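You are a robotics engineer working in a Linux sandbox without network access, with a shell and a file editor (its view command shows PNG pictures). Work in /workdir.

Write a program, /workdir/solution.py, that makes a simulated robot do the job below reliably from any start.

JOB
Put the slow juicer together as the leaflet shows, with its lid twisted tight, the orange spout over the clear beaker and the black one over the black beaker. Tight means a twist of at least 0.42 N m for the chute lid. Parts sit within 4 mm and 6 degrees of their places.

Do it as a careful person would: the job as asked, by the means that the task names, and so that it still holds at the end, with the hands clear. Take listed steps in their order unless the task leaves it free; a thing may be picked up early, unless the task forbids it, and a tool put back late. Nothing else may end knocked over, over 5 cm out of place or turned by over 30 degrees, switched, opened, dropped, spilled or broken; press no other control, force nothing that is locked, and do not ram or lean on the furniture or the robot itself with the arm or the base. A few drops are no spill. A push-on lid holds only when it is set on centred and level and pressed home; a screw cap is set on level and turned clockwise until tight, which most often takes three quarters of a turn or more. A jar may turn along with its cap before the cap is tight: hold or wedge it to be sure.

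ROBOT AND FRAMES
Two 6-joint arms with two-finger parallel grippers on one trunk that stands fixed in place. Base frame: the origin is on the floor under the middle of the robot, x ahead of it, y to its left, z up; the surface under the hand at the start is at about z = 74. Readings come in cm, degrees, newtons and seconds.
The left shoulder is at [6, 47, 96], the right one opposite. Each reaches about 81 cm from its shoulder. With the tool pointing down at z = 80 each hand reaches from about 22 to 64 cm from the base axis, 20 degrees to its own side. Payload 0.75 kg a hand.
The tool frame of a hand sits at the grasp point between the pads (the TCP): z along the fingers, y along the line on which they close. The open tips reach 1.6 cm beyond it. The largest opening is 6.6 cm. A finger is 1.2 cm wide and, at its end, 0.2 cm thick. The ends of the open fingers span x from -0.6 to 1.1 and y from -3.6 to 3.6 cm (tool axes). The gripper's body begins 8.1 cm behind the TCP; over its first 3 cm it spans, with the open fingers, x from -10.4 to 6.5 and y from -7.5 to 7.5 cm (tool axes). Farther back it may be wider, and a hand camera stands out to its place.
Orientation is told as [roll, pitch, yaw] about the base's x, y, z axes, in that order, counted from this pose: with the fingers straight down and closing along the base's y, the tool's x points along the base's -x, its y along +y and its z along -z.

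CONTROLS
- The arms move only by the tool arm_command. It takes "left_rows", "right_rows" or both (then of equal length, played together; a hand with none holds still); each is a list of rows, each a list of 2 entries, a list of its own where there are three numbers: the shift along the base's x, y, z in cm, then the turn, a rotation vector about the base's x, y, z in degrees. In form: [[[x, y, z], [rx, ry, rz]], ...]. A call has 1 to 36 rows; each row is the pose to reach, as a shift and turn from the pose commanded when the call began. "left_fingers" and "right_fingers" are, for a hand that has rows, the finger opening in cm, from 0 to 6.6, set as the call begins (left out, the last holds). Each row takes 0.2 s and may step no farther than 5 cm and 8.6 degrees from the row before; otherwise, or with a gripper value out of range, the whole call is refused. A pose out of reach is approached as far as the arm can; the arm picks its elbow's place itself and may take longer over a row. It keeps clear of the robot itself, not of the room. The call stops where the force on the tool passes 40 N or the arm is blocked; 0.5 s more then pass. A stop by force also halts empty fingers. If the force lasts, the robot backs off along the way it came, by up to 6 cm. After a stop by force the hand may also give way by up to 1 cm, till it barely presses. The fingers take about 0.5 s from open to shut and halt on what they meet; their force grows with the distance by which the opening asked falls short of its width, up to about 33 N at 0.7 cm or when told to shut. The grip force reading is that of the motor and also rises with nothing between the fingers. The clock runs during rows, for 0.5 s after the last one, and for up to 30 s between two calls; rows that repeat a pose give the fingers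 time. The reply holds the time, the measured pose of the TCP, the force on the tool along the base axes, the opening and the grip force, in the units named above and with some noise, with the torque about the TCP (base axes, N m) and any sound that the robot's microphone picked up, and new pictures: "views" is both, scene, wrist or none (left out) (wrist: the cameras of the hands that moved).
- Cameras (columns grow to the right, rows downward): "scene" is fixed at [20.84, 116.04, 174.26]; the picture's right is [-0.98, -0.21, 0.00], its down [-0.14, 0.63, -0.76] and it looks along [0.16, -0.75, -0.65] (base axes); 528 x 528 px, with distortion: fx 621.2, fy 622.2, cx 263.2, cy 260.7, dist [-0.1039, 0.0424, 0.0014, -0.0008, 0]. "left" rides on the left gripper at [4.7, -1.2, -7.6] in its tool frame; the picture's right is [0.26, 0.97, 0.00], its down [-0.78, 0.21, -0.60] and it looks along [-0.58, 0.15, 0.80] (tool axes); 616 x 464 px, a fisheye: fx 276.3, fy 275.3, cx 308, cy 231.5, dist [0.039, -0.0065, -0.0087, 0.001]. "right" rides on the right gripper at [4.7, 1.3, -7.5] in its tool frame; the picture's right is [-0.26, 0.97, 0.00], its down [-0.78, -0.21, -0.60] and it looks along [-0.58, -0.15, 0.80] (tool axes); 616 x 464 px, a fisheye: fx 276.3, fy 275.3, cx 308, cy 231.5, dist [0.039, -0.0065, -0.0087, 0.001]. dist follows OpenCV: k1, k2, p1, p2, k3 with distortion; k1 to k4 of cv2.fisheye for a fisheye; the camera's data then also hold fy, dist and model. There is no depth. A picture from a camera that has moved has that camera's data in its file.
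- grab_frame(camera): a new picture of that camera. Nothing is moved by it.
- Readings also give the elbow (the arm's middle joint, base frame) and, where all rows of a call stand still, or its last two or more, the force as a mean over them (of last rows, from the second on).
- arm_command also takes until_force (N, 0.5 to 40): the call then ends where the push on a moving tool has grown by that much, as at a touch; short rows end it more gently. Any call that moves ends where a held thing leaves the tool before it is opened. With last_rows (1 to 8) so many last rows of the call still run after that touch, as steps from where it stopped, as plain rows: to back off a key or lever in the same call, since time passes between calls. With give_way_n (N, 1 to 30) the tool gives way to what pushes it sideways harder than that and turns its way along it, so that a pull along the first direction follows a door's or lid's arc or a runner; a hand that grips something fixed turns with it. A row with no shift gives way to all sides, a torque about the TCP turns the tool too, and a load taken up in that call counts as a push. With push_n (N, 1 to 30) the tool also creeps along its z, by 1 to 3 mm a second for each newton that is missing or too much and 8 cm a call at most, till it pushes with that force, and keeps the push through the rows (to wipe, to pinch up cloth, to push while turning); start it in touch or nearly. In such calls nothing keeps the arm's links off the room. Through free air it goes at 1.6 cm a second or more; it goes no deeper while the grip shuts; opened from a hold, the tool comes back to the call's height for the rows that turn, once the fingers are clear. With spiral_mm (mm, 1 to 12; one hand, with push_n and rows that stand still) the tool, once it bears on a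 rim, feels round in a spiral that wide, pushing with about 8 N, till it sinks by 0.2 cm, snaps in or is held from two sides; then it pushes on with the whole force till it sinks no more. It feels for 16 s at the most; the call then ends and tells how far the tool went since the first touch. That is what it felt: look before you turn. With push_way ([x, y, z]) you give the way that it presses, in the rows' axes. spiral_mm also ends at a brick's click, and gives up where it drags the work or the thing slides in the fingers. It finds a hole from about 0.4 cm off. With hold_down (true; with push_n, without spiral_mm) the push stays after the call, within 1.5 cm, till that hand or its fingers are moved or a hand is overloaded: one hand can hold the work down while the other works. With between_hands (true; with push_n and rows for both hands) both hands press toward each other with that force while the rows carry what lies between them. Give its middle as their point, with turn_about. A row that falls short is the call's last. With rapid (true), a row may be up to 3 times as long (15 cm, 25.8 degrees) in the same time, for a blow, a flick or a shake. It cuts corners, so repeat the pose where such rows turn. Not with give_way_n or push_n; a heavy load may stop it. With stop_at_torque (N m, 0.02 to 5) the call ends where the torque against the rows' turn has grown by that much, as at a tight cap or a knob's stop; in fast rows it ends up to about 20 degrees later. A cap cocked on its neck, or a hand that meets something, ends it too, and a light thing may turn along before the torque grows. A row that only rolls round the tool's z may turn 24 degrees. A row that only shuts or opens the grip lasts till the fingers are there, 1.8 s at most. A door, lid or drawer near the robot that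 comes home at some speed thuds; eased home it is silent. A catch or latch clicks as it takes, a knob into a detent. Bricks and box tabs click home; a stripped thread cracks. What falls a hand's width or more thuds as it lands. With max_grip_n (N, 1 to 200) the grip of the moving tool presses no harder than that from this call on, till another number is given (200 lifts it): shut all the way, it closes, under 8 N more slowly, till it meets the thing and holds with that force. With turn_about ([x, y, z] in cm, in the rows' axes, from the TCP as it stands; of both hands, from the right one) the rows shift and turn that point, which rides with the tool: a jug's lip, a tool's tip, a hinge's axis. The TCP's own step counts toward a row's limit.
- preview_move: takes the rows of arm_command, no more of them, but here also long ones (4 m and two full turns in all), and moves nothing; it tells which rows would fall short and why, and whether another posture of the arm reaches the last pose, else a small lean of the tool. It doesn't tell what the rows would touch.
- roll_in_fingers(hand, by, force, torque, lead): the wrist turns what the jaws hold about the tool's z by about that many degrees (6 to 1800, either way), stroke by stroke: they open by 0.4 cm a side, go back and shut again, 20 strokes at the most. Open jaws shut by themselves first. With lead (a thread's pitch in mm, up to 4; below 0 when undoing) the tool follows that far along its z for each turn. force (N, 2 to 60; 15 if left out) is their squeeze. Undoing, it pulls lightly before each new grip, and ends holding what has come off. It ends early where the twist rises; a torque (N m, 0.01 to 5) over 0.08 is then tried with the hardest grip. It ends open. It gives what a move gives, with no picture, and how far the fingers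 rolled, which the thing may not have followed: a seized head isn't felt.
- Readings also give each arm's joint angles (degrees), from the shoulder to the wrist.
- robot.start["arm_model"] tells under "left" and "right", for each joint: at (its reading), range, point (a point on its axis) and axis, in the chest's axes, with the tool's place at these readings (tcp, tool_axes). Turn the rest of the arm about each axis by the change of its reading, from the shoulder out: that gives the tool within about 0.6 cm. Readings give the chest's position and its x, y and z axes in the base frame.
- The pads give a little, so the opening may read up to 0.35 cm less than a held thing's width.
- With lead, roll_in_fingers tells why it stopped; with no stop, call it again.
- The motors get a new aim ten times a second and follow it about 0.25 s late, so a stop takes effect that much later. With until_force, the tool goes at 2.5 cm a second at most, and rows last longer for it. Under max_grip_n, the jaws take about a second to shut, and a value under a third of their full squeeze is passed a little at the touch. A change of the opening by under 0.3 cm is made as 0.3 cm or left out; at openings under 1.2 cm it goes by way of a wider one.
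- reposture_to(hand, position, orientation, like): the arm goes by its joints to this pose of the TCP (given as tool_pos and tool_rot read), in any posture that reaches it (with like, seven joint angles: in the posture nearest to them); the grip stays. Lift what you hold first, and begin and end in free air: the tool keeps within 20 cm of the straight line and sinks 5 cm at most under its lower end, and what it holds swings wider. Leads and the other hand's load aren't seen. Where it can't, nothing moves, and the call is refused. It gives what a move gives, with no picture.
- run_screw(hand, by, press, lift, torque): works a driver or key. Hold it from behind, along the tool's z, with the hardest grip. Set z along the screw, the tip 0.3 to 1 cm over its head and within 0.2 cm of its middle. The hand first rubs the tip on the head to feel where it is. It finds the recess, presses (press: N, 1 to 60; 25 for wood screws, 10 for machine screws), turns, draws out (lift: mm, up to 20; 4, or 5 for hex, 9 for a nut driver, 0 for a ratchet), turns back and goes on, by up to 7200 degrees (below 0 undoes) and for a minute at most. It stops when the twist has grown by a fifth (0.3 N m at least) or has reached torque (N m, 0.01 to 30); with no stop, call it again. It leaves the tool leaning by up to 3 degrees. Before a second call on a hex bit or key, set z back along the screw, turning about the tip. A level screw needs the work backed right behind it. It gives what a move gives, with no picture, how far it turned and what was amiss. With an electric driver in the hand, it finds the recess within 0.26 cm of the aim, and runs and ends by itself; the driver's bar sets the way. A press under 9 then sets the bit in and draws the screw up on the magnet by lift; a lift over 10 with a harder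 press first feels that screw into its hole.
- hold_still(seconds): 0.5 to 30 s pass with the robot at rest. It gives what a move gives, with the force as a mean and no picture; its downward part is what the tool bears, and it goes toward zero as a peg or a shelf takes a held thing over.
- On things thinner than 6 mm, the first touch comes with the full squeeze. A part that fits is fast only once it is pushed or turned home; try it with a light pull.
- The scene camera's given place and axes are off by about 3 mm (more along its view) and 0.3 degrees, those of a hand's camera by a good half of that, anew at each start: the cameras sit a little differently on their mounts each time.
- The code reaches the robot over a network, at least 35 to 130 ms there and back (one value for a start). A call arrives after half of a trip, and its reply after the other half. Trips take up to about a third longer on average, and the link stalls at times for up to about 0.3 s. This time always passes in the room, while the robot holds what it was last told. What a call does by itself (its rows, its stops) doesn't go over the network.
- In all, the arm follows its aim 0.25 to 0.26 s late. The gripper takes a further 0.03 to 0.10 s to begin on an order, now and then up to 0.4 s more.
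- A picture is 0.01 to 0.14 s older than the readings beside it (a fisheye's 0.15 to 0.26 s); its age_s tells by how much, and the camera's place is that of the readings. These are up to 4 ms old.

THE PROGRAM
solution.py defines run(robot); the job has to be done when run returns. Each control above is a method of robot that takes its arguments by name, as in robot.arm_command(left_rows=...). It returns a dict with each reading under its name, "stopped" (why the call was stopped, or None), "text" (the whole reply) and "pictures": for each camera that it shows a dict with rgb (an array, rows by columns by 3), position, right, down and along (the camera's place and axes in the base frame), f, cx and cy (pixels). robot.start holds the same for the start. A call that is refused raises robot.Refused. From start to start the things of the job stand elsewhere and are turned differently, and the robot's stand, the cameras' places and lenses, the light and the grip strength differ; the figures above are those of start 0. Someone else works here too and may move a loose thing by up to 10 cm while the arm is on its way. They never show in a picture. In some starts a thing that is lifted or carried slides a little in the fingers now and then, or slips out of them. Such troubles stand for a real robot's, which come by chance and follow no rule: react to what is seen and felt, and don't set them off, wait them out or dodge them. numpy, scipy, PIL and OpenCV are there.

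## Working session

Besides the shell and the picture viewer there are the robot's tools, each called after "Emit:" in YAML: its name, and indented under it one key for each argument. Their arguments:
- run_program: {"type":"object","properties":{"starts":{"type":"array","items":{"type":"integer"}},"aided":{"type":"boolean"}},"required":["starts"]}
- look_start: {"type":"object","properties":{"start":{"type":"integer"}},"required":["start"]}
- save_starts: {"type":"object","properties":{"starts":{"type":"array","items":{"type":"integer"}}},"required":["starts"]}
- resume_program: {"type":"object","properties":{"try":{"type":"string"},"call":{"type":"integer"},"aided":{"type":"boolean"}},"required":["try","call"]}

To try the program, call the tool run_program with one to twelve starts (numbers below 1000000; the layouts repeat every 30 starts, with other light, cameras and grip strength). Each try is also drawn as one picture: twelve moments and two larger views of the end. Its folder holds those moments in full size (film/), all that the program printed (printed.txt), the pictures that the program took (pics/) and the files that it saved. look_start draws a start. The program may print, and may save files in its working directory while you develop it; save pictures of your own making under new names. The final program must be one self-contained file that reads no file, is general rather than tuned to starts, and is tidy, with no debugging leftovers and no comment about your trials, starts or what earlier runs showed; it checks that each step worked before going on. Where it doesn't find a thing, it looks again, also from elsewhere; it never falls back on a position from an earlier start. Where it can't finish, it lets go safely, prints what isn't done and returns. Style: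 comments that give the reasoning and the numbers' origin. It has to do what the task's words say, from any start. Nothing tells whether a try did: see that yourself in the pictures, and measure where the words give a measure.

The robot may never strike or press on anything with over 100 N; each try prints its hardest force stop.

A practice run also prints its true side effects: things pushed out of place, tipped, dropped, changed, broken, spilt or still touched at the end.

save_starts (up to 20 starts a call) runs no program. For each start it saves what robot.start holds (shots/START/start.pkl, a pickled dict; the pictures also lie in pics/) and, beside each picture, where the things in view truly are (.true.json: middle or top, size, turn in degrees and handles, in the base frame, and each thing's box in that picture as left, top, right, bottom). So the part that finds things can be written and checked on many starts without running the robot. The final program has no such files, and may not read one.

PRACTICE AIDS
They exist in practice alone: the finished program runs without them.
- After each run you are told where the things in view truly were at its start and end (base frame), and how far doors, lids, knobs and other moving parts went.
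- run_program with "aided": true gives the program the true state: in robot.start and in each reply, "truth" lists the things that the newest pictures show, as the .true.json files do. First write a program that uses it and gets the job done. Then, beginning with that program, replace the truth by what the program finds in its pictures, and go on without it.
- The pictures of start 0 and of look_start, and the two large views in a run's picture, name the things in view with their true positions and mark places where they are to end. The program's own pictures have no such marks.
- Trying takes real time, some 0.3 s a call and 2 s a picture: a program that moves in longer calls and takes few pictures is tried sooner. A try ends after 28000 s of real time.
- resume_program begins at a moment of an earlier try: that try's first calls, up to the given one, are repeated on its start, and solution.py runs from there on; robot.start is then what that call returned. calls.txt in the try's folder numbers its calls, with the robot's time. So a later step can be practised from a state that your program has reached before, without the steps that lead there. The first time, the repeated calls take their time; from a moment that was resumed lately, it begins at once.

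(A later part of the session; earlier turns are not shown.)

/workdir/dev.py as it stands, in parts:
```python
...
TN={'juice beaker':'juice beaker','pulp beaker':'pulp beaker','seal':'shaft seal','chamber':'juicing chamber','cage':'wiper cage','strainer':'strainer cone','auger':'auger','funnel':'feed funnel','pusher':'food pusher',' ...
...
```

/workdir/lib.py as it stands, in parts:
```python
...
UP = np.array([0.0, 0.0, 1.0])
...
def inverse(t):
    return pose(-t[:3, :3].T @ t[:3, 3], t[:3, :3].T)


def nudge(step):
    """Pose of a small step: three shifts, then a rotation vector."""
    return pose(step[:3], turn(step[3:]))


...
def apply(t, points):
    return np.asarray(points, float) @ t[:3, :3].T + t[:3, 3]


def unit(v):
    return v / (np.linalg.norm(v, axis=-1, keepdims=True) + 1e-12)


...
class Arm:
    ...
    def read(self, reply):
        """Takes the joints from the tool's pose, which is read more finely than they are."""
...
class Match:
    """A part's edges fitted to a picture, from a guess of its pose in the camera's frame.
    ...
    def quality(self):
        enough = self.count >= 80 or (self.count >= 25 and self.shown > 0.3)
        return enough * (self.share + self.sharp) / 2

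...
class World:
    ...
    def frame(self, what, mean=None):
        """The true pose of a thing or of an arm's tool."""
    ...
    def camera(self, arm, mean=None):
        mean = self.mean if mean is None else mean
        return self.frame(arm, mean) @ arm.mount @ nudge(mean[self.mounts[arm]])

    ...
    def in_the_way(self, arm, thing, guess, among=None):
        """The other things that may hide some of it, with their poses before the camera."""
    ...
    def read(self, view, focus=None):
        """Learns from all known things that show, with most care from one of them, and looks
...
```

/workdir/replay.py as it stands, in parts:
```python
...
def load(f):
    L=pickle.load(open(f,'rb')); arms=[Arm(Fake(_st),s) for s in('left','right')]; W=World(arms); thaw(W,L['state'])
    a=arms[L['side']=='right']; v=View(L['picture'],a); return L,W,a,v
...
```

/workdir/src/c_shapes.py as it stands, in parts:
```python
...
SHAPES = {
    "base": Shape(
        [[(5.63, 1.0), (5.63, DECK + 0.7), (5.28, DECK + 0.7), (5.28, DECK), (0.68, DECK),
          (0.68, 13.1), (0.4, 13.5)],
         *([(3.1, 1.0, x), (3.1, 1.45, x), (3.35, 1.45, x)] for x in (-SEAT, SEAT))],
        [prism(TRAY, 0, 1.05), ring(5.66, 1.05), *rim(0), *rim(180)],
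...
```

```bash
cd /workdir && cat > scale.py <<'EOF'
from replay import *
from surv import looks
from scipy.optimize import least_squares
import os
def collect(fs):
    out=[]
    for f in fs:
        L,W,a,v=load(f); fits=W.read(v); cam=W.camera(a); O=[]
        for th in fits:
            t=L['truth'].get(TN[th.name])
            if t is None or t['tilt']>3 or th.holder in W.arms and th.name=='seal': continue
            g=inverse(cam)@W.frame(th); e=inverse(g)[:3,3]; S=np.diag([.1,.1,.1,.7,.7,.01 if th.shape.round else 2])**2; S[:3,:3]+=np.outer(e,e)*.02**2
            m=Match(v,th.shape,g,S,W.in_the_way(a,th,g))
            if m.quality()>.75 and m.shown>.4: O.append((th.name,apply(m.pose,UP*th.shape.height/2),np.array(t['centre'])+UP*.04*(th.name in('base','chamber','auger')),'held' if th.holder in W.arms else 'on' if th.holder else 'free',m.shown))
        if len(O)>=3: out.append((f,cam,O))
    return out
if __name__=='__main__':
    fs=sorted(glob.glob('runs/01[024]*/look*.pkl')); k=int(sys.argv[1]); pickle.dump(collect(fs[k::2]),open('/tmp/sc%d.pkl'%k,'wb'))
EOF
cat > scale2.py <<'EOF'
from dev import *
from scipy.optimize import least_squares
D=sum((pickle.load(open('/tmp/sc%d.pkl'%k,'rb')) for k in(0,1)),[]); names=list(SHAPES); s=dict.fromkeys(names,0.)
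for it in range(12):
    R=[]
    for f,cam,O in D:
        def res(x):
            b=inverse(cam@nudge(x)); r=[]
            for n,p,X,_,_ in O:
                q=apply(b,X); d=np.linalg.norm(q); u=q/d
                r+=[*(np.cross(u,p/np.linalg.norm(p))*d/np.hypot(.04,d/500)),(np.linalg.norm(p)/(1+s[n])-d)/np.hypot(.04,d*.008)]
            return np.r_[r,x/[1,1,1,2,2,2]]
        x=least_squares(res,np.zeros(6),loss='soft_l1').x; b=inverse(cam@nudge(x))
        R+=[(n,np.linalg.norm(apply(b,X)),np.linalg.norm(p)/np.linalg.norm(apply(b,X))-1,w,np.degrees(np.arccos(unit(p)[2]))) for n,p,X,w,sh in O]
    if it<11:
        for n in names: s[n]=np.median([r[2] for r in R if r[0]==n])
    if it==4: break
print(len(D))
for n in names:
    o='%-13s'%n
    for w,lo,hi in(('free',0,22),('free',22,32),('free',32,45),('free',45,90),('on',0,90),('held',0,90)):
        e=np.array([r[2] for r in R if r[0]==n and r[3]==w and lo<r[1]<=hi])*100
        o+=' | %s%d: %+.1f±%.1f(%2d)'%(w[0],lo,np.median(e),1.48*np.median(abs(e-np.median(e))),len(e)) if len(e) else ' | '+' '*16
    print(o)
for lo in range(0,60,15): e=np.array([r[2]-s[r[0]] for r in R if lo<r[4]<=lo+15])*100; print(lo,'%.2f'%np.median(e),len(e))
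EOF
(export OMP_NUM_THREADS=1; python scale.py 0 & python scale.py 1; wait); python scale2.py
```

```text
128
base          | f0: +0.9±0.3(24) | f22: +1.3±0.5(13) | f32: +1.1±0.3(25) | f45: +1.2±0.3(14) |                  |                 
pulp beaker   | f0: +2.2±0.2( 4) | f22: +2.1±1.0( 2) | f32: +3.1±0.8(13) | f45: +3.0±0.4(11) | o0: +1.9±0.4(10) | h0: +1.9±0.3( 2)
juice beaker  | f0: +2.3±0.3( 2) | f22: +2.5±0.9( 7) | f32: +1.8±0.5(18) | f45: +3.7±1.6( 9) | o0: +2.1±0.9(10) | h0: +1.1±0.1( 2)
seal          | f0: +2.3±0.3( 5) | f22: +2.1±0.2( 7) | f32: +1.2±1.1( 9) | f45: +1.5±0.5(12) | o0: +0.3±0.6( 5) |                 
chamber       | f0: +1.2±0.3(11) | f22: +1.4±0.2( 2) | f32: +1.3±0.3(26) | f45: +2.2±1.1(11) | o0: +1.2±0.4(19) | h0: +1.1±0.0( 2)
cage          | f0: -0.1±0.2( 4) | f22: +0.0±0.5( 5) | f32: +0.1±0.4(26) | f45: +0.7±1.0(17) | o0: +0.8±0.0( 1) |                 
strainer      | f0: +1.2±0.0( 2) | f22: +1.3±0.1( 3) | f32: +1.3±0.5(11) | f45: +1.3±0.5(20) | o0: +1.5±0.4(12) | h0: +0.5±0.1( 2)
auger         | f0: -0.4±0.2( 6) |                  | f32: -0.2±1.4(10) | f45: +0.5±1.4(11) | o0: -1.6±0.5( 5) | h0: -0.9±0.8( 8)
lid           | f0: +1.1±0.3( 4) | f22: +2.4±0.0( 1) | f32: +1.3±0.6(12) | f45: +2.0±2.1(15) |                  | h0: +1.5±0.0( 1)
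funnel        | f0: +2.4±0.1( 8) | f22: +2.6±0.4(17) | f32: +3.0±0.3(24) | f45: +2.2±1.1(11) |                  |                 
pusher        | f0: +2.2±0.2( 8) | f22: +3.2±0.7( 6) | f32: +3.1±0.8(30) | f45: +1.9±1.3(17) |                  |                 
0 0.05 59
15 -0.05 186
30 0.00 171
45 0.15 136
```

```bash
cd /workdir; ls; wc -l src/*.py; cat build.sh; cat ed.py
```

```text
aug.py
build.sh
bundle.py
cam.py
data.py
dev.py
dims.py
ed.py
ev.py
fing.py
fit0.py
fr2.py
fr3.py
fric.py
kin.py
lib.py
mont.py
mv.py
old
pics
refit.py
replay.py
rf.py
rf2.py
runs
scale.py
scale2.py
shots
solution.py
src
start0
surv.py
t1.py
t10.py
t11.py
t12.py
t13.py
t14.py
t2.py
t3.py
t4.py
t5.py
t6.py
t7.py
t8.py
t9.py
truth.py
v
zoom.py
    96 src/a_geom.py
   172 src/b_arm.py
   259 src/c_shapes.py
   212 src/d_view.py
    87 src/dbg.py
    39 src/e1.py
    43 src/e2.py
    16 src/e3.py
     4 src/e4.py
     6 src/e5.py
    24 src/e6.py
   307 src/e_world.py
    68 src/explib.py
   278 src/f_plan.py
   100 src/g_hand.py
   252 src/h_job.py
  1963 total
#!/bin/bash
# build.sh [extra files]  -> solution.py ; lib.py = without extras
cd /workdir; cat src/[a-z]_*.py > lib.py; cat lib.py "$@" > solution.py
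def edit(f,*pairs):
    s=open(f).read()
    for a,b in zip(pairs[::2],pairs[1::2]):
        assert s.count(a)==1,(f,a,s.count(a))
        s=s.replace(a,b)
    open(f,'w').write(s)
def between(f,a,b,new):
    s=open(f).read(); i=s.index(a); j=s.index(b,i) if b else len(s)
    open(f,'w').write(s[:i]+new+s[j:])
```

```bash
cd /workdir; cat src/a_geom.py src/b_arm.py
```

```text
"""Puts the slow juicer together as its leaflet shows.

Units are cm, degrees and newtons; poses are 4 x 4 matrices in the base frame.
"""
import itertools

import cv2
import numpy as np
from scipy.ndimage import maximum_filter
from scipy.spatial.transform import Rotation


# ---------------------------------------------------------------- geometry

UP = np.array([0.0, 0.0, 1.0])
TOOL_DOWN = np.diag([-1.0, 1.0, -1.0])  # the tool's axes at roll = pitch = yaw = 0


def turn(vector):
    """Matrix of a rotation vector."""
    return cv2.Rodrigues(np.radians(np.asarray(vector, float)))[0]


def turn_of(matrix):
    """Rotation vector of a matrix."""
    return Rotation.from_matrix(matrix[:3, :3]).as_rotvec(degrees=True)


def about_y(angle):
    c, s = np.cos(np.radians(angle)), np.sin(np.radians(angle))
    return np.array([[c, 0, s], [0, 1, 0], [-s, 0, c]])


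def about_z(angle):
    c, s = np.cos(np.radians(angle)), np.sin(np.radians(angle))
    return np.array([[c, -s, 0], [s, c, 0], [0, 0, 1]])


def pose(position=(0, 0, 0), axes=None):
    result = np.eye(4)
    result[:3, 3] = position
    if axes is not None:
        result[:3, :3] = axes
    return result


def inverse(t):
    return pose(-t[:3, :3].T @ t[:3, 3], t[:3, :3].T)


def nudge(step):
    """Pose of a small step: three shifts, then a rotation vector."""
    return pose(step[:3], turn(step[3:]))


def step_of(t):
    return np.r_[t[:3, 3], turn_of(t)]


def shifted(t, shift):
    return pose(t[:3, 3] + shift, t[:3, :3])


def apply(t, points):
    return np.asarray(points, float) @ t[:3, :3].T + t[:3, 3]


def unit(v):
    return v / (np.linalg.norm(v, axis=-1, keepdims=True) + 1e-12)


def heading(v):
    return np.degrees(np.arctan2(v[1], v[0]))


def toward(angle):
    return about_z(angle)[:, 0]


def wrap(angle):
    return (angle + 180) % 360 - 180


def lean(t):
    """Angle between a pose's z axis and the vertical."""
    return np.degrees(np.arccos(np.clip(t[2, 2], -1, 1)))


def tool_axes(azimuth, tilt):
    """Fingers tilted from straight down towards an azimuth, closing along a level line."""
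    return about_z(azimuth) @ about_y(-tilt) @ TOOL_DOWN


class Trouble(Exception):
    """A step did not work; the message says which."""


# ---------------------------------------------------------------- the arms

# Links as robot.start["arm_model"] gives them with all joints at zero.
UPPER_ARM = np.array([5.95, 0.0, 30.0])
FOREARM = 30.0
HAND = 20.0
JOINTS = [0, 1, 3, 4, 5, 6]  # the third of the seven readings is a fixed joint
# A joint stands still until its command leads it by this much (half the play that shows
# in the readings when it reverses).
STICKING = np.array([0.22, 0.65, 0.40, 0.18, 0.10, 0.20])
STIFFNESS = np.array([1.4, 3.5, 3.5, 1.2, 1.4, 0.5])  # N m a degree, from the force readings
MATTERS = np.array([0.07, 0.07, 0.25, 0.7, 0.7, 1.2])  # errors of a pose that weigh alike
OPEN = 6.6


class Arm:
    """One arm in terms of its readings: kinematics, and rows that allow for friction."""

    def __init__(self, robot, side):
        self.robot, self.side = robot, side
        self.sign = -1 if side == "left" else 1  # the arms' roll joints are mirrored
        model = robot.start["arm_model"][side]
        self.shoulder = np.add(model["point"][1], robot.start["chest position"])
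        self.limits = np.array(model["range"])[JOINTS]
        # By how much the command leads the joints: to cross their play, and to press.
        self.lag, self.strain = np.zeros(6), np.zeros(6)
        self.read(robot.start)
        picture = robot.start["pictures"][side]
        self.mount = inverse(self.forward(self.q)) @ camera_pose(picture)

    def read(self, reply):
        """Takes the joints from the tool's pose, which is read more finely than they are."""
        axes = Rotation.from_euler("xyz", reply[self.side + "_tool_rot"], degrees=True)
        tool = pose(reply[self.side + "_tool_pos"], axes.as_matrix() @ TOOL_DOWN)
        coarse = np.array(reply[self.side + "_joint angles"])[JOINTS]
        fine = self.backward(tool)
        self.q = fine if fine is not None and np.abs(fine - coarse).max() < 2 else coarse
        self.width = reply[self.side + "_width"]
        self.squeeze = reply[self.side + "_finger_force"]
        self.force = np.array(reply[self.side + "_wrist_force"])
        self.torque = np.array(reply[self.side + "_torque"])

    def links(self, q):
        """Elbow, wrist and the tool's axes."""
        swing = about_z(self.sign * q[0])
        elbow = self.shoulder + swing @ about_y(q[1]) @ UPPER_ARM
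        fore = swing @ about_y(q[1] + q[2])
        axes = fore @ about_z(self.sign * q[3]) @ about_y(q[4]) @ about_z(self.sign * q[5])
        return elbow, elbow + FOREARM * fore[:, 2], axes

    def forward(self, q):
        _, wrist, axes = self.links(q)
        return pose(wrist + HAND * axes[:, 2], axes)

    def backward(self, tool):
        """Joints for a pose, elbow up and wrist bent down as at the start; None if too far."""
        wrist = tool[:3, 3] - HAND * tool[:3, 2] - self.shoulder
        upper, reach = np.linalg.norm(UPPER_ARM), np.linalg.norm(wrist)
        if not 5 < reach < upper + FOREARM:
            return None
        crank = np.degrees(np.arctan2(UPPER_ARM[0], UPPER_ARM[2]))
        bend = np.degrees(np.arccos((reach**2 - upper**2 - FOREARM**2) / (2 * upper * FOREARM)))
        rise = np.degrees(np.arccos((reach**2 + upper**2 - FOREARM**2) / (2 * upper * reach)))
        pitch = np.degrees(np.arctan2(np.hypot(wrist[0], wrist[1]), wrist[2])) - rise - crank
        m = (about_z(heading(wrist)) @ about_y(pitch + bend + crank)).T @ tool[:3, :3]
        return np.array([self.sign * heading(wrist), pitch, bend + crank,
                         self.sign * heading(m[:2, 2]), lean(m),
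                         self.sign * heading([-m[2, 0], m[2, 1]])])

    def room(self, q):
        """Degrees left to the nearest limit. The arm is stretched at an elbow of 11, and
        the wrist's two rolls fall into one line at a bend of 0: both count as limits."""
        if q is None:
            return -90.0
        return min((q - self.limits[:, 0]).min() - 3, (self.limits[:, 1] - q).min() - 3,
                   q[2] - 30, 160 - q[2], q[4] - 10, 125 - abs(q[3]))

    @staticmethod
    def levers(q):
        """Level lever arms (m) with which the arm's weight loads its three pitch joints."""
        a = np.radians(q)
        upper = 0.0595 * np.cos(a[1]) + 0.3 * np.sin(a[1])
        fore = 0.3 * np.sin(a[1] + a[2])
        hand = 0.2 * (np.sin(a[1] + a[2]) * np.cos(a[4])
                      + np.cos(a[1] + a[2]) * np.sin(a[4]) * np.cos(a[3]))
        return np.array([0, upper + 0.6 * fore + 0.25 * hand, fore + 0.4 * hand, 0, hand, 0])

    def command(self, q, lag):
        """The command that holds the joints at q: they sag by some degrees per m of lever."""
        return q + lag - self.levers(q) * [0, 3.3, 1.5, 0, 1.5, 0]

    def paced(self, postures):
        """Rows through postures: well within a row's limits, and gentle at both ends."""
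        fine = np.vstack([np.linspace(a, b, 12, endpoint=False)
                          for a, b in zip(postures, postures[1:])] + [postures[-1]])
        tools = [self.forward(q) for q in fine]
        steps = np.array([step_of(inverse(a) @ b) for a, b in zip(tools, tools[1:])])
        rows = np.r_[0, np.cumsum(np.max([np.linalg.norm(steps[:, :3], axis=1) / 3.6,
                                          np.linalg.norm(steps[:, 3:], axis=1) / 6.5,
                                          np.abs(np.diff(fine, axis=0)).max(1) / 8], axis=0))]
        pace = np.r_[0.4, np.ones(int(rows[-1])), 0.6, 0.25]
        marks = np.cumsum(pace) / pace.sum() * rows[-1]
        return list(np.array([np.interp(marks, rows, joint) for joint in fine.T]).T)

    def short_step(self, goal, point):
        """Joints that bring a point of the tool to where it is at the goal's joints. A joint
        that has to cross its play lands badly, so others stand in for it where they can."""
        def at(q):
            tool = self.forward(q)
            return np.r_[apply(tool, point), turn_of(tool[:3, :3] @ end[:3, :3].T)] / MATTERS

        end = self.forward(goal)
        want = at(goal) - at(self.q)
        rates = np.transpose([at(goal + small) - at(goal) for small in 0.1 * np.eye(6)]) / 0.1
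        best = (np.inf, goal)
        for used in itertools.product((0, 1), repeat=6):
            moves = rates * used
            step = np.linalg.solve(moves.T @ moves + 0.05 * np.eye(6), moves.T @ want)
            doubt = (0.25 * abs(np.sign(step) * STICKING - self.lag)
                     + 0.15 * np.minimum(abs(step), 0.6))
            error = ((moves @ step - want) ** 2).sum() + ((moves * doubt) ** 2).sum()
            best = min(best, (error, self.q + step), key=lambda pair: pair[0])
        return best[1]

    def give(self, q, press):
        """The lead of the commands with which the tool presses straight down with a force."""
        sink = [self.forward(q)[2, 3] - self.forward(q + small)[2, 3] for small in 0.1 * np.eye(6)]
        return press * np.degrees(sink) / 10 / STIFFNESS

    def rows(self, path, lead, press):
        """Rows along a path of joints, and the leads at its end. Each joint's command leads it
        across its play; the strain changes by at most 1.5 degrees a row."""
        begin = self.forward(self.command(self.q, self.lag + self.strain))
        lag, strain, before, rows = self.lag, self.strain, self.q, []
        for q in itertools.chain(path, itertools.repeat(path[-1])):
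            change = self.give(q, press) - strain if press else -strain
            if len(rows) >= min(len(path), 36) and (abs(change).max() < 0.01 or len(rows) == 36):
                return rows, lag, strain
            strain = strain + change / max(abs(change).max() / 1.5, 1)
            aim = np.sign(q - before) * STICKING
            lag = lag + (aim - lag) * lead * np.minimum(np.abs(q - before) / 0.03, 1)
            end = self.forward(self.command(q, lag + strain))
            rows.append([(end[:3, 3] - begin[:3, 3]).tolist(),
                         turn_of(end[:3, :3] @ begin[:3, :3].T).tolist()])
            before = q

    def follow(self, path, fingers=None, lead=1.0, press=0, touching=False, **options):
        """Plays a path of joints, a row each, and gives the last reply."""
        for first in range(0, len(path), 36):
            part = path[first:first + 36]
            rows, lag, self.strain = self.rows(part, lead, press)
            call = {self.side + "_rows": rows}
            if fingers is not None:
                call[self.side + "_fingers"] = float(fingers)
            reply = self.robot.arm_command(**call, **options)
            self.read(reply)
            # A joint that stayed behind has taken up that much more of its play.
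            leading = lag + part[-1] - self.q
            self.lag = np.clip(leading, -STICKING, STICKING)
            moved = np.abs(part[-1] - self.q) < 0.5 * np.abs(part[-1] - part[0])
            self.lag[moved] = lag[moved]
            # Up to 4 mm beyond that is the model's error, which the next step takes up. More
            # is a touch: the next step must not add to it, or the push would grow and grow.
            beyond = self.forward(self.q + leading - self.lag) - self.forward(self.q)
            if press or (touching and np.linalg.norm(beyond[:3, 3]) > 0.4):
                self.strain = self.strain + leading - self.lag
            if reply["stopped"] or any("out of reach" in key for key in reply):
                self.lag, self.strain = np.zeros(6), np.zeros(6)  # the robot resets its command
            if reply["stopped"]:
                break
        return reply
```

```bash
cd /workdir; cat src/c_shapes.py
```

```text
# ---------------------------------------------------------------- the parts' shapes

SPACING = 0.4  # between the points at which an edge is looked for
UNSEEN, OTHER, TOP, DARK, PALE, RED, ORANGE = range(7)  # colours; TOP is the table's


def circle(radius, height, count, first=0, last=360, middle=(0, 0)):
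    a = np.radians(first + (last - first) * (np.arange(count) + 0.5) / count)
    return np.c_[middle[0] + radius * np.cos(a), middle[1] + radius * np.sin(a),
                 np.full(count, height)]


def ring(radius, height, first=0, last=360, faces=None):
    """A round edge. A row of an edge holds a point, its tangent and the normals of the two
    faces that meet there; if those are given (by their rise), it only counts as an outline."""
    count = int(np.radians(last - first) * max(radius / SPACING, 4))
    normals = [circle(np.cos(a), np.sin(a), count, first, last) * (faces is not None)
               for a in np.radians(faces or (0, 0))]
    return np.hstack([circle(radius, height, count, first, last),
                      circle(1, 0, count, first + 90, last + 90), *normals])


def hoop(inner, outer, low, high, *arc):
    """The outline of a hoop; where two of its faces show, they are too alike to tell apart."""
    return [ring(inner, low, *arc, faces=(180, -90)), ring(outer, low, *arc, faces=(-90, 0)),
            ring(outer, high, *arc, faces=(0, 90)), ring(inner, high, *arc, faces=(90, 180))]


def line(begin, end, faces=(np.zeros(3), np.zeros(3))):
    way = np.subtract(end, begin, dtype=float)
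    count = int(np.linalg.norm(way) / SPACING) + 1
    points = begin + way * ((np.arange(count) + 0.5) / count)[:, None]
    return np.c_[points, np.tile(np.r_[unit(way), faces[0], faces[1]], (count, 1))]


def prism(corners, low, high):
    """Edges of an upright prism, its corners given anticlockwise."""
    corners = np.c_[corners, np.zeros(len(corners))]
    after = np.roll(corners, -1, axis=0)
    sides = unit(np.cross(after - corners, UP))
    edges = []
    for a, b, side, before in zip(corners, after, sides, np.roll(sides, 1, axis=0)):
        edges += [line(a + low * UP, b + low * UP, (side, -UP)),
                  line(a + high * UP, b + high * UP, (side, UP)),
                  line(a + low * UP, a + high * UP, (side, before))]
    return np.vstack(edges)


def block(first, last, half, low, high, inner):
    """Edges of a box along x, less those of the end (0 or 1) by which it is fixed."""
    edges = prism([(first, -half), (last, -half), (last, half), (first, half)], low, high)
    return edges[abs(edges[:, 0] - (first, last)[inner]) > 0.01]


def helix(turns, heights, radii):
    """Points and tangents of a right-handed helix from the x axis on, its radius by height."""
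    shares = np.linspace(0, 1, 48 * turns)
    z = heights[0] + shares * (heights[-1] - heights[0])
    a, r = 2 * np.pi * turns * shares, np.interp(z, heights, radii)
    points = np.c_[r * np.cos(a), r * np.sin(a), z]
    return np.c_[points, unit(np.gradient(points, axis=0))]


class Shape:
    """A part in its own frame, whose origin is the middle of its underside.

    walls: lines of (radius, height) that, turned about the axis, hide what lies behind them;
        a third number shifts the axis along x
    edges: the edges that show well
    flanks: (radius, height, radius, height) of the walls whose outline shows well
    mark: a colour and points that have it, by which it is told from the other parts
    keys: more such marks, that tell how it is turned
    bulk: (x, radius, height) of upright cylinders that enclose it, if one is too coarse
    bead: the middle line of a round bead on it, and that bead's radius
    """

    def __init__(self, walls, edges, flanks, mark, keys=(), bulk=None, bead=None):
        self.walls = np.array([[*a[:2], *b[:2], sum(a[2:])]
                               for wall in walls for a, b in zip(wall, wall[1:])])
        self.edges = np.vstack(edges)
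        self.flanks, self.mark, self.keys, self.bead = flanks, mark, keys, bead
        self.radius = self.walls[:, [0, 2]].max()
        self.height = self.walls[:, [1, 3]].max()
        self.reach = np.hypot(self.edges[:, 0], self.edges[:, 1]).max()
        self.bulk = bulk or [(0, self.reach, self.height)]
        self.round = not bead and not any(x for x, _, _ in self.bulk)
        self.skin = np.vstack([circle(r, z, 14, middle=(x, 0))
                               for x, r, top in self.bulk for z in (0, top)])

    def outline(self, eye):
        """Points and tangents of the edges that may show from a place."""
        way = eye - self.edges[:, :3]
        facing = (way * self.edges[:, 6:9]).sum(1) * (way * self.edges[:, 9:]).sum(1)
        edges = [self.edges[facing <= 0]]
        for r1, z1, r2, z2 in self.flanks:
            grazing = (r1 + (r2 - r1) * (eye[2] - z1) / (z2 - z1)) / np.hypot(eye[0], eye[1])
            for side in (-1, 1) if abs(grazing) < 0.95 else ():
                out = toward(heading(eye) + side * np.degrees(np.arccos(grazing)))
                edges.append(line(r1 * out + z1 * UP, r2 * out + z2 * UP))
        edges = [edge[:, :6] for edge in edges]
        if self.bead:
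            middle, radius = self.bead
            out = radius * unit(np.cross(middle[:, 3:], eye - middle[:, :3]))
            edges += [middle + np.c_[side * out, 0 * out] for side in (-1, 1)]
        return np.hsplit(np.vstack(edges), 2)

    def hides(self, eye, points):
        """Which lines of sight pass through a wall (each a cone, or flat)."""
        r1, z1, r2, z2, shift = self.walls.T[:, :, None]
        length = np.linalg.norm(eye - points, axis=1)
        (x, y, z), (dx, dy, dz) = points.T, (eye - points).T / length
        x = x - shift
        slope = (r2 - r1) / np.where(z2 == z1, 1e-5, z2 - z1)
        r, dr = r1 + slope * (z - z1), slope * dz
        a = dx * dx + dy * dy - dr * dr + 1e-12
        b = x * dx + y * dy - r * dr
        root = np.sqrt(np.maximum(b * b - a * (x * x + y * y - r * r), 0))
        hidden = np.zeros(len(points), bool)
        for t in ((root - b) / a, (-root - b) / a):
            share = (z + t * dz - z1) / np.where(z2 == z1, 1e-5, z2 - z1)
            hidden |= ((root > 0.01) & (t > 0.15) & (t < length)
                       & (share > 0) & (share < 1)).any(0)
        if self.bead:
            to = self.bead[0][:, None, :3] - points
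            t = (to * np.c_[dx, dy, dz]).sum(2)
            hidden |= ((t > 0.5) & ((to**2).sum(2) - t**2 < (0.95 * self.bead[1]) ** 2)).any(0)
        return hidden


class Stack:
    """Shapes, each with its pose, taken as one. Fitted alone, a part might take a neighbour's
    rim for its own."""

    def __init__(self, parts):
        self.parts = [(shape, place, np.linalg.inv(place)) for shape, place in parts]

    def outline(self, eye):
        edges = [(place, shape.outline(apply(back, eye))) for shape, place, back in self.parts]
        return (np.vstack([apply(place, points) for place, (points, _) in edges]),
                np.vstack([tangents @ place[:3, :3].T for place, (_, tangents) in edges]))

    def hides(self, eye, points):
        hidden = np.zeros(len(points), bool)
        for shape, _, back in self.parts:
            hidden[~hidden] = shape.hides(apply(back, eye), apply(back, points[~hidden]))
        return hidden


def rim(gap):
    """Half of the rim on the base's deck, and the gap for a spout at which it begins."""
    first, last = gap + 22.5, gap + 157.5
    ends = [line(r * toward(a) + DECK * UP, r * toward(a) + (DECK + 0.7) * UP,
                 (toward(a + face), out * toward(a)))
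            for a, face in ((first, -90), (last, 90)) for r, out in ((5.28, -1), (5.63, 1))]
    return [ring(5.63, DECK, gap - 20, gap + 20), *ends,
            *hoop(5.28, 5.63, DECK, DECK + 0.7, first, last)]


def beaker(colour):
    return Shape([[(0, 0), (2.95, 0), (2.95, 6.6), (2.66, 6.6), (2.66, 0.3)]],
                 [ring(2.95, 0), ring(2.95, 6.6)], [(2.95, 0, 2.95, 6.6)],
                 (colour, np.r_[circle(2.2, 0.6, 10), circle(2.2, 6.0, 10)]))


def auger():
    """A domed body with a knob, and three turns of a round flight whose ends are cut off."""
    body = [(2.41, 0), (2.5, 3.5), (1.44, 5.7), (0.76, 6.11), (0.76, 7.7)]
    flanks = [(*a, *b) for a, b in zip(body, body[1:])]
    rises = [np.degrees(np.arctan2(r1 - r2, z2 - z1)) for r1, z1, r2, z2 in flanks]
    flight, thick = helix(3, [0.48, 3.5, 5.3], [2.5, 2.54, 1.73]), 0.29
    cut = ring(thick, 0)[::2, [0, 2, 1, 3, 5, 4, 6, 7, 8, 9, 10, 11]]  # upright, in the x-z plane
    return Shape([[(0, 0), *body, (0, 7.7)]],
                 [ring(*body[0], faces=(-90, 0)), ring(*body[1], faces=rises[:2]),
                  ring(*body[2], faces=rises[1:3]), ring(*body[3]), ring(*body[4]),
                  *(cut + np.r_[end, np.zeros(9)] for end in flight[[0, -1], :3])], flanks,
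                 (ORANGE, np.r_[circle(1.9, 0.7, 10), circle(1.9, 3.5, 10), circle(0.3, 7, 3)]),
                 bulk=[(0, 2.85, 5.5), (0, 0.8, 7.7)], bead=(flight, thick))


TRAY = np.vstack([circle(3.6, 0, 6, a - 9, a + 99, (x * 9.9, y * 2.63))[:, :2]
                  for a, x, y in ((0, 1, 1), (90, -1, 1), (180, -1, -1), (270, 1, -1))])
SEAT = 9.14  # from the base's axis to the middle of a beaker's seat
DECK = 9.5  # height of the base's top

# The sizes were measured on the parts. The base's x axis points to the juice beaker's seat,
# and the chamber's along its orange spout.
SHAPES = {
    "base": Shape(
        [[(5.63, 1.0), (5.63, DECK + 0.7), (5.28, DECK + 0.7), (5.28, DECK), (0.68, DECK),
          (0.68, 13.1), (0.4, 13.5)],
         *([(3.1, 1.0, x), (3.1, 1.45, x), (3.35, 1.45, x)] for x in (-SEAT, SEAT))],
        [prism(TRAY, 0, 1.05), ring(5.66, 1.05), *rim(0), *rim(180)],
        [(5.63, 1.05, 5.63, DECK), (0.68, 10.8, 0.68, 13.0)],
        (RED, np.r_[circle(4.2, DECK, 12), circle(2.5, DECK, 6)]),
        bulk=[(0, 5.7, 10.3), (0, 0.7, 13.5), (-8, 6.8, 1.4), (0, 6.8, 1.4), (8, 6.8, 1.4)]),
    "pulp beaker": beaker(DARK),
    "juice beaker": beaker(PALE),
    "seal": Shape(
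        [[(0.79, 0), (1.5, 0), (1.55, 0.89), (1.46, 1.0), (0.79, 0.91), (0.79, 0)]],
        [ring(1.5, 0), ring(1.55, 0.89), ring(1.46, 1.0, faces=(45, 90)), ring(0.79, 0.91)],
        [(1.55, 0.1, 1.55, 0.9)],
        (ORANGE, circle(1.2, 0.8, 12))),
    "chamber": Shape(
        [[(1.66, 0), (5.05, 0), (5.05, 7.5), (4.76, 7.5), (4.76, 0.1), (1.66, 0.1)]],
        [ring(5.05, 0), ring(5.05, 7.5), ring(4.76, 7.5), ring(1.66, 0.1),
         block(5.0, 6.6, 1.68, 0, 1.5, inner=0), block(6.6, 8.85, 0.92, 0, 1.53, inner=0),
         block(-8.87, -5.0, 1.67, 0, 2.55, inner=1)],
        [(5.05, 0, 5.05, 7.5)],
        (PALE, np.r_[circle(4.3, 0.4, 14), circle(3.0, 0.4, 10)]),
        [(ORANGE, line((5.5, 0, 1), (8.4, 0, 1))), (DARK, line((-8.4, 0, 1.5), (-5.5, 0, 1.5)))],
        [(0, 5.05, 7.5), (5.6, 1.9, 1.5), (7.8, 1.3, 1.5), (-7.3, 2.3, 2.6)]),
    "cage": Shape(
        [[(4.07, 0), (4.39, 0), (4.39, 0.7), (4.07, 0.7), (4.07, 0)],
         [(4.13, 5.55), (4.53, 5.55), (4.53, 6.4), (4.13, 6.4), (4.13, 5.55)]],
        [*hoop(4.07, 4.39, 0, 0.7), *hoop(4.13, 4.53, 5.55, 6.4)], [],
        (PALE, np.r_[circle(4.2, 0.4, 12), circle(4.35, 6.1, 20)])),
    "strainer": Shape(
        [[(1.66, 0), (3.33, 0), (3.9, 5.87), (4.04, 5.87), (4.04, 6.8), (3.73, 6.8),
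          (3.1, 0.3), (1.66, 0.3)]],
        [ring(3.33, 0), ring(4.04, 5.87), ring(4.04, 6.8), ring(3.73, 6.8), ring(1.66, 0.3)],
        [(3.33, 0, 3.9, 5.87), (4.04, 5.87, 4.04, 6.8)],
        (DARK, circle(3.6, 6.3, 20))),
    "auger": auger(),
    "lid": Shape(
        [[(2.13, 0.9), (5.55, 0), (5.55, 1.23), (2.4, 1.23), (2.4, 6.6), (2.13, 6.6),
          (2.13, 0.9)]],
        [ring(5.55, 0), ring(5.55, 1.23), ring(2.4, 1.23), ring(2.4, 6.6), ring(2.13, 6.6)],
        [(5.55, 0, 5.55, 1.23), (2.4, 1.23, 2.4, 6.6)],
        (PALE, np.r_[circle(4.8, 1.23, 16), circle(3.5, 1.23, 10)]),
        bulk=[(0, 5.55, 1.3), (0, 2.4, 6.6)]),
    "funnel": Shape(
        [[(2.5, 0), (2.82, 0), (2.82, 1.26), (4.68, 3.4), (4.38, 3.4), (2.59, 1.5), (2.15, 1.5),
          (2.5, 0)]],
        [ring(2.82, 0), ring(4.68, 3.4), ring(2.15, 1.5)],
        [(2.82, 0, 2.82, 1.26), (2.82, 1.26, 4.68, 3.38)],
        (RED, circle(3.9, 3.0, 20))),
    "pusher": Shape(
        [[(0, 0), (1.9, 0), (1.95, 4.88), (2.35, 4.88), (2.35, 5.21), (1.08, 5.21), (1.08, 6.73),
          (1.38, 7.2), (1.38, 7.8), (0, 7.8)]],
        [ring(1.9, 0.04), ring(2.35, 4.88), ring(2.35, 5.21), ring(1.08, 5.21), ring(1.38, 7.8)],
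        [(1.95, 0.1, 1.95, 4.88), (1.08, 5.21, 1.08, 6.73), (1.38, 7.2, 1.38, 7.8)],
        (DARK, np.r_[circle(1.4, 0.6, 8), circle(1.7, 5.1, 8), circle(0.7, 7.3, 4)])),
}

# A finger, section by section from its tip (tool axes): z, x from, x to, how far its inner
# side lies behind the pad, and its thickness.
FINGER = np.array([[1.7, -0.1, 0.8, 0, 0.15], [-3.3, -2.0, 1.75, 0.25, 2.0],
                   [-4.4, -2.5, 2.6, 0.3, 2.3], [-5.5, -2.7, 2.8, 0.35, 2.4],
                   [-8.0, -2.2, 2.2, 0.6, 2.5]])


def finger_sections(opening, side, levels):
    """The four corners of one finger's sections at these levels of the tool's z."""
    low, high, inset, thick = (np.interp(-levels, -FINGER[:, 0], c) for c in FINGER.T[1:])
    inner = opening / 2 + inset
    return np.stack([np.c_[x, side * y, levels] for x in (low, high)
                     for y in (inner, inner + thick)], axis=1)
```

```bash
cd /workdir; cat src/d_view.py
```

```text
# ---------------------------------------------------------------- pictures

BINS = 8  # edges are told apart by their direction, in steps of 180 / BINS degrees


def camera_pose(picture):
    u, _, vt = np.linalg.svd(np.array([picture["right"], picture["down"], picture["along"]]).T)
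    return pose(picture["position"], u @ vt)


class View:
    """A picture of a hand's camera: its edges and colours, less what the fingers hide."""

    def __init__(self, picture, arm):
        self.arm = arm
        self.focus = np.array([picture["f"], picture["fy"]])
        self.middle = np.array([picture["cx"], picture["cy"]])
        self.bend = np.r_[picture["dist"][3::-1], 1]
        self.rgb = cv2.GaussianBlur(np.asarray(picture["rgb"], np.float32), (0, 0), 0.8)
        self.size = np.array(self.rgb.shape[1::-1])
        self.free = self.find_free()
        self.gaps = self.find_edges()
        self.colours = self.find_colours()

    def project(self, points):
        """Pixels of points in the camera's frame, by OpenCV's fisheye model."""
        off = np.hypot(points[..., 0], points[..., 1]) + 1e-9
        angle = np.minimum(np.arctan2(off, points[..., 2]), 1.5)
        scale = angle * np.polyval(self.bend, angle * angle) / off
        return points[..., :2] * scale[..., None] * self.focus + self.middle

    def at(self, image, pixels, *layer):
        """An image's values at pixels; outside, those of its rim, which counts as hidden."""
        index = np.clip(pixels + 0.5, 0, self.size - 1).astype(int)
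        return image[(*layer, index[..., 1], index[..., 0])]

    def find_free(self):
        free = np.zeros(self.rgb.shape[:2], np.uint8)
        cv2.circle(free, self.middle.astype(int).tolist(), int(self.size[0] / 2), 1, -1)
        free[[0, -1]] = free[:, [0, -1]] = 0
        for side in (-1, 1):
            sections = finger_sections(self.arm.width, side, np.linspace(1.7, -8, 20))
            corners = self.project(apply(inverse(self.arm.mount), sections)).astype(np.int32)
            for pair in zip(corners, corners[1:]):
                cv2.fillConvexPoly(free, cv2.convexHull(np.vstack(pair)), 0)
        # The camera sits up to 2 mm off its given place, some 6 px at the fingers.
        return cv2.erode(free, cv2.getStructuringElement(cv2.MORPH_ELLIPSE, (15, 15))) > 0

    def find_edges(self):
        """For each direction, every pixel's distance to the nearest edge that runs so."""
        dx, dy = (cv2.Sobel(self.rgb, cv2.CV_32F, *d, scale=1 / 8) for d in ((1, 0), (0, 1)))
        xx, yy, xy = (dx * dx).sum(2), (dy * dy).sum(2), (dx * dy).sum(2)
        angle = 0.5 * np.arctan2(2 * xy, xx - yy)
        # Contrast is taken relative to brightness, so that edges in the shade count too.
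        strength = np.sqrt(xx + yy) * 250 / (self.rgb.mean(2) + 120)
        self.faint = max(3.5, 3.5 * np.percentile(strength[self.free], 35))
        gx, gy = ((20 * strength * f(angle)).astype(np.int16) for f in (np.cos, np.sin))
        edge = (cv2.Canny(gx, gy, 20 * self.faint, 32 * self.faint, L2gradient=True) > 0)
        edge &= self.free
        step = angle * BINS / np.pi
        return np.array([cv2.distanceTransform(
            (~edge | (abs((step - k + BINS / 2) % BINS - BINS / 2) > 1)).astype(np.uint8),
            cv2.DIST_L2, 3) for k in range(BINS)])

    def offsets(self, pixels, normals, reach):
        """How far along each normal the nearest edge lies, to a fraction of a pixel."""
        steps = np.arange(-reach - 1.5, reach + 1.6, 0.5)
        across = pixels[:, None] + steps[:, None] * normals[:, None]
        along = normals[:, None, ::-1] * [1, -1]
        strip = np.mean([cv2.remap(self.rgb, (across + k * along).astype(np.float32), None,
                                   cv2.INTER_LINEAR) for k in (-1.5, 0, 1.5)], axis=0)
        slope = np.linalg.norm(strip[:, 4:] - strip[:, :-4], axis=2) / 2
        before, here, after = slope[:, :-2], slope[:, 1:-1], slope[:, 2:]
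        contrast = here * 250 / (strip[:, 3:-3].mean(2) + 120) / self.faint
        peak = (here >= before) & (here > after) & (contrast > 0.8)
        worth = peak * np.minimum(contrast, 4) * np.exp(-(steps[3:-3] / reach) ** 2)
        best = np.arange(len(pixels)), worth.argmax(1)
        fine = (before - after)[best] / np.minimum((before + after - 2 * here)[best], -1e-6)
        return np.where(peak.any(1), steps[3:-3][best[1]] + fine / 4, np.inf)

    def find_colours(self):
        """Names each pixel's colour. Cast and brightness differ from camera to camera and
        across a picture, so all is taken relative to the yellow of the table near by."""
        small = self.rgb[::4, ::4]
        red, green, blue = np.moveaxis(small, 2, 0)
        yellow = (self.free[::4, ::4] & (np.minimum(red, green) > 1.12 * blue)
                  & (green > 0.75 * red)) * (green / 255) ** 4
        sums = cv2.GaussianBlur(np.dstack([small, np.ones_like(red)]) * yellow[..., None],
                                (0, 0), 10)
        sums += 0.02 * sums.mean((0, 1)) + 1e-6 * np.float32([190, 180, 120, 1])
        top = cv2.resize(sums[..., :3] / sums[..., 3:], self.size)
        red, green, blue = np.moveaxis((self.rgb + 10) / (top + 10), 2, 0)
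        warm, cold = np.log(red / green), np.log(blue / green)
        # The bounds lie between the values that the parts show in all kinds of light.
        return np.select(
            [~self.free, warm > 0.68, (warm > 0.22) & (cold < -0.15), warm > 0.22,
             green < 0.44, cold > 0.07, cold > -0.3],
            [UNSEEN, RED, ORANGE, OTHER, DARK, PALE, TOP], OTHER)

    def in_sight(self, shape, place, others):
        """The edges of a part that neither the fingers nor others hide, and their share."""
        eye = inverse(place)[:3, 3]
        points, tangents = shape.outline(eye)
        own = ~shape.hides(eye, points)
        seen = apply(place, points[own])
        keep = self.at(self.free, self.project(seen))
        for other, other_place in others:
            back = inverse(other_place)
            keep[keep] = ~other.hides(back[:3, 3], apply(back, seen[keep]))
        return points[own][keep], tangents[own][keep], keep.mean()

    def share_of(self, colour, points):
        """The share of points (camera frame) that have a colour, and the share that show."""
        found = self.at(self.colours, self.project(points))
        shown = (found != UNSEEN).mean(-1)
        return (found == colour).mean(-1) / np.maximum(shown, 0.3), shown


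class Match:
    """A part's edges fitted to a picture, from a guess of its pose in the camera's frame.

    step: from the guess to the fitted pose; weight: the inverse of its covariance;
    count: how many points of its edges should show, and shown: what share of all that is;
    share, sharp, close: the share of those that have an edge within 1.5 px, that have a clear
    one, and that have one within some 0.6 px.
    """

    def __init__(self, view, shape, guess, spread, others=()):
        self.view, self.shape, self.guess, self.others = view, shape, guess, others
        self.prior = np.linalg.inv(spread)
        self.step, self.weight = np.zeros(6), np.zeros((6, 6))
        self.share = self.sharp = self.close = self.count = self.shown = 0
        if self.search(np.linalg.cholesky(spread)):
            self.refine()
        self.pose = guess @ nudge(self.step)

    def sample(self):
        """Pixels and normals of the edges in sight, and how the pixels move with the step."""
        place = self.guess @ nudge(self.step)
        points, tangents, self.shown = self.view.in_sight(self.shape, place, self.others)
        pixels, self.count = self.view.project(apply(place, points)), len(points)
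        way = unit(self.view.project(apply(place, points + 0.01 * tangents)) - pixels)
        moves = [self.view.project(apply(self.guess @ nudge(self.step + small), points)) - pixels
                 for small in 0.01 * np.eye(6)]
        return pixels, way[:, ::-1] * [1, -1], np.stack(moves, axis=2) / 0.01

    def search(self, root):
        """Tries many poses, then more around the best, each round finer than the last."""
        dice = np.random.default_rng(0)
        kept = np.zeros((1, 6))
        for scale in (1.3, 0.6, 0.3, 0.15, 0.07):
            pixels, normals, moves = self.sample()
            if self.count < 12:
                return False
            few = slice(None, None, self.count // 120 + 1)
            pixels, normals, moves = pixels[few], normals[few], moves[few]
            bins = np.round(np.arctan2(normals[:, 1], normals[:, 0]) * BINS / np.pi).astype(int)
            slack = np.sqrt(((np.einsum("ni,nij->nj", normals, moves) @ root) ** 2).sum(1).mean())
            slack = np.clip(0.35 * scale * slack, 1.2, 8)
            tries = np.r_[kept, kept[dice.integers(len(kept), size=700)]
                          + scale * dice.standard_normal((700, 6)) @ root.T]
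            moved = pixels + ((tries - self.step) @ moves.reshape(-1, 6).T).reshape(
                len(tries), -1, 2)
            gaps = self.view.at(self.view.gaps, moved, bins % BINS)
            # A full match is worth about as much as a step of ten standard deviations.
            worth = (50 * (1 / (1 + (gaps / slack) ** 2)).mean(1)
                     - 0.5 * ((tries @ self.prior) * tries).sum(1))
            kept = tries[np.argsort(-worth)[:int(6 + 20 * scale)]]
            self.step = kept[0]
        return True

    def refine(self):
        """Gauss-Newton steps on the edges' distances; those far off count for little."""
        for reach in (4, 3, 2.5, 2):
            pixels, normals, moves = self.sample()
            if self.count < 12:
                self.share = 0
                return
            offsets = self.view.offsets(pixels, normals, reach)
            self.share = np.mean(abs(offsets) < 1.5)
            self.close = np.mean(1 / (1 + (offsets / 0.6) ** 2))
            bins = np.round(np.arctan2(normals[:, 1], normals[:, 0]) * BINS / np.pi).astype(int)
            self.sharp = np.mean(self.view.at(self.view.gaps, pixels, bins % BINS) < 1.6)
            found = np.isfinite(offsets)
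            rows, offsets = np.einsum("ni,nij->nj", normals, moves)[found], offsets[found]
            # Neighbouring points err alike, so each is given a standard deviation of 1.5 px.
            weighted = rows.T / (1 + (2.5 * offsets / reach) ** 2) / 1.5**2
            self.weight = weighted @ rows
            self.pull = weighted @ offsets + self.weight @ self.step
            self.step = np.linalg.solve(self.weight + self.prior, self.pull)

    def holds(self):
        """A true fit finds two thirds of its edges or more; clutter gives about half."""
        return self.quality() > 0.625

    def quality(self):
        enough = self.count >= 80 or (self.count >= 25 and self.shown > 0.3)
        return enough * (self.share + self.sharp) / 2

    def likeness(self):
        """How much this looks like the part standing free: edges, colour, table all round."""
        view, (colour, points) = self.view, self.shape.mark
        if self.shown < 0.7 or self.count < 20:
            return 0.0
        inside = view.share_of(colour, apply(self.pose, points))[0]
        pixels = view.project(apply(self.pose, self.shape.edges[:, :3]))
        ways = circle(1, 0, 40)[:, :2]
        around = view.at(view.colours, pixels[(pixels @ ways.T).argmax(0)] + 4 * ways)
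        around = (around == TOP).sum() / max((around != UNSEEN).sum(), 28)
        return self.share * np.sqrt(self.sharp * inside * around)
```

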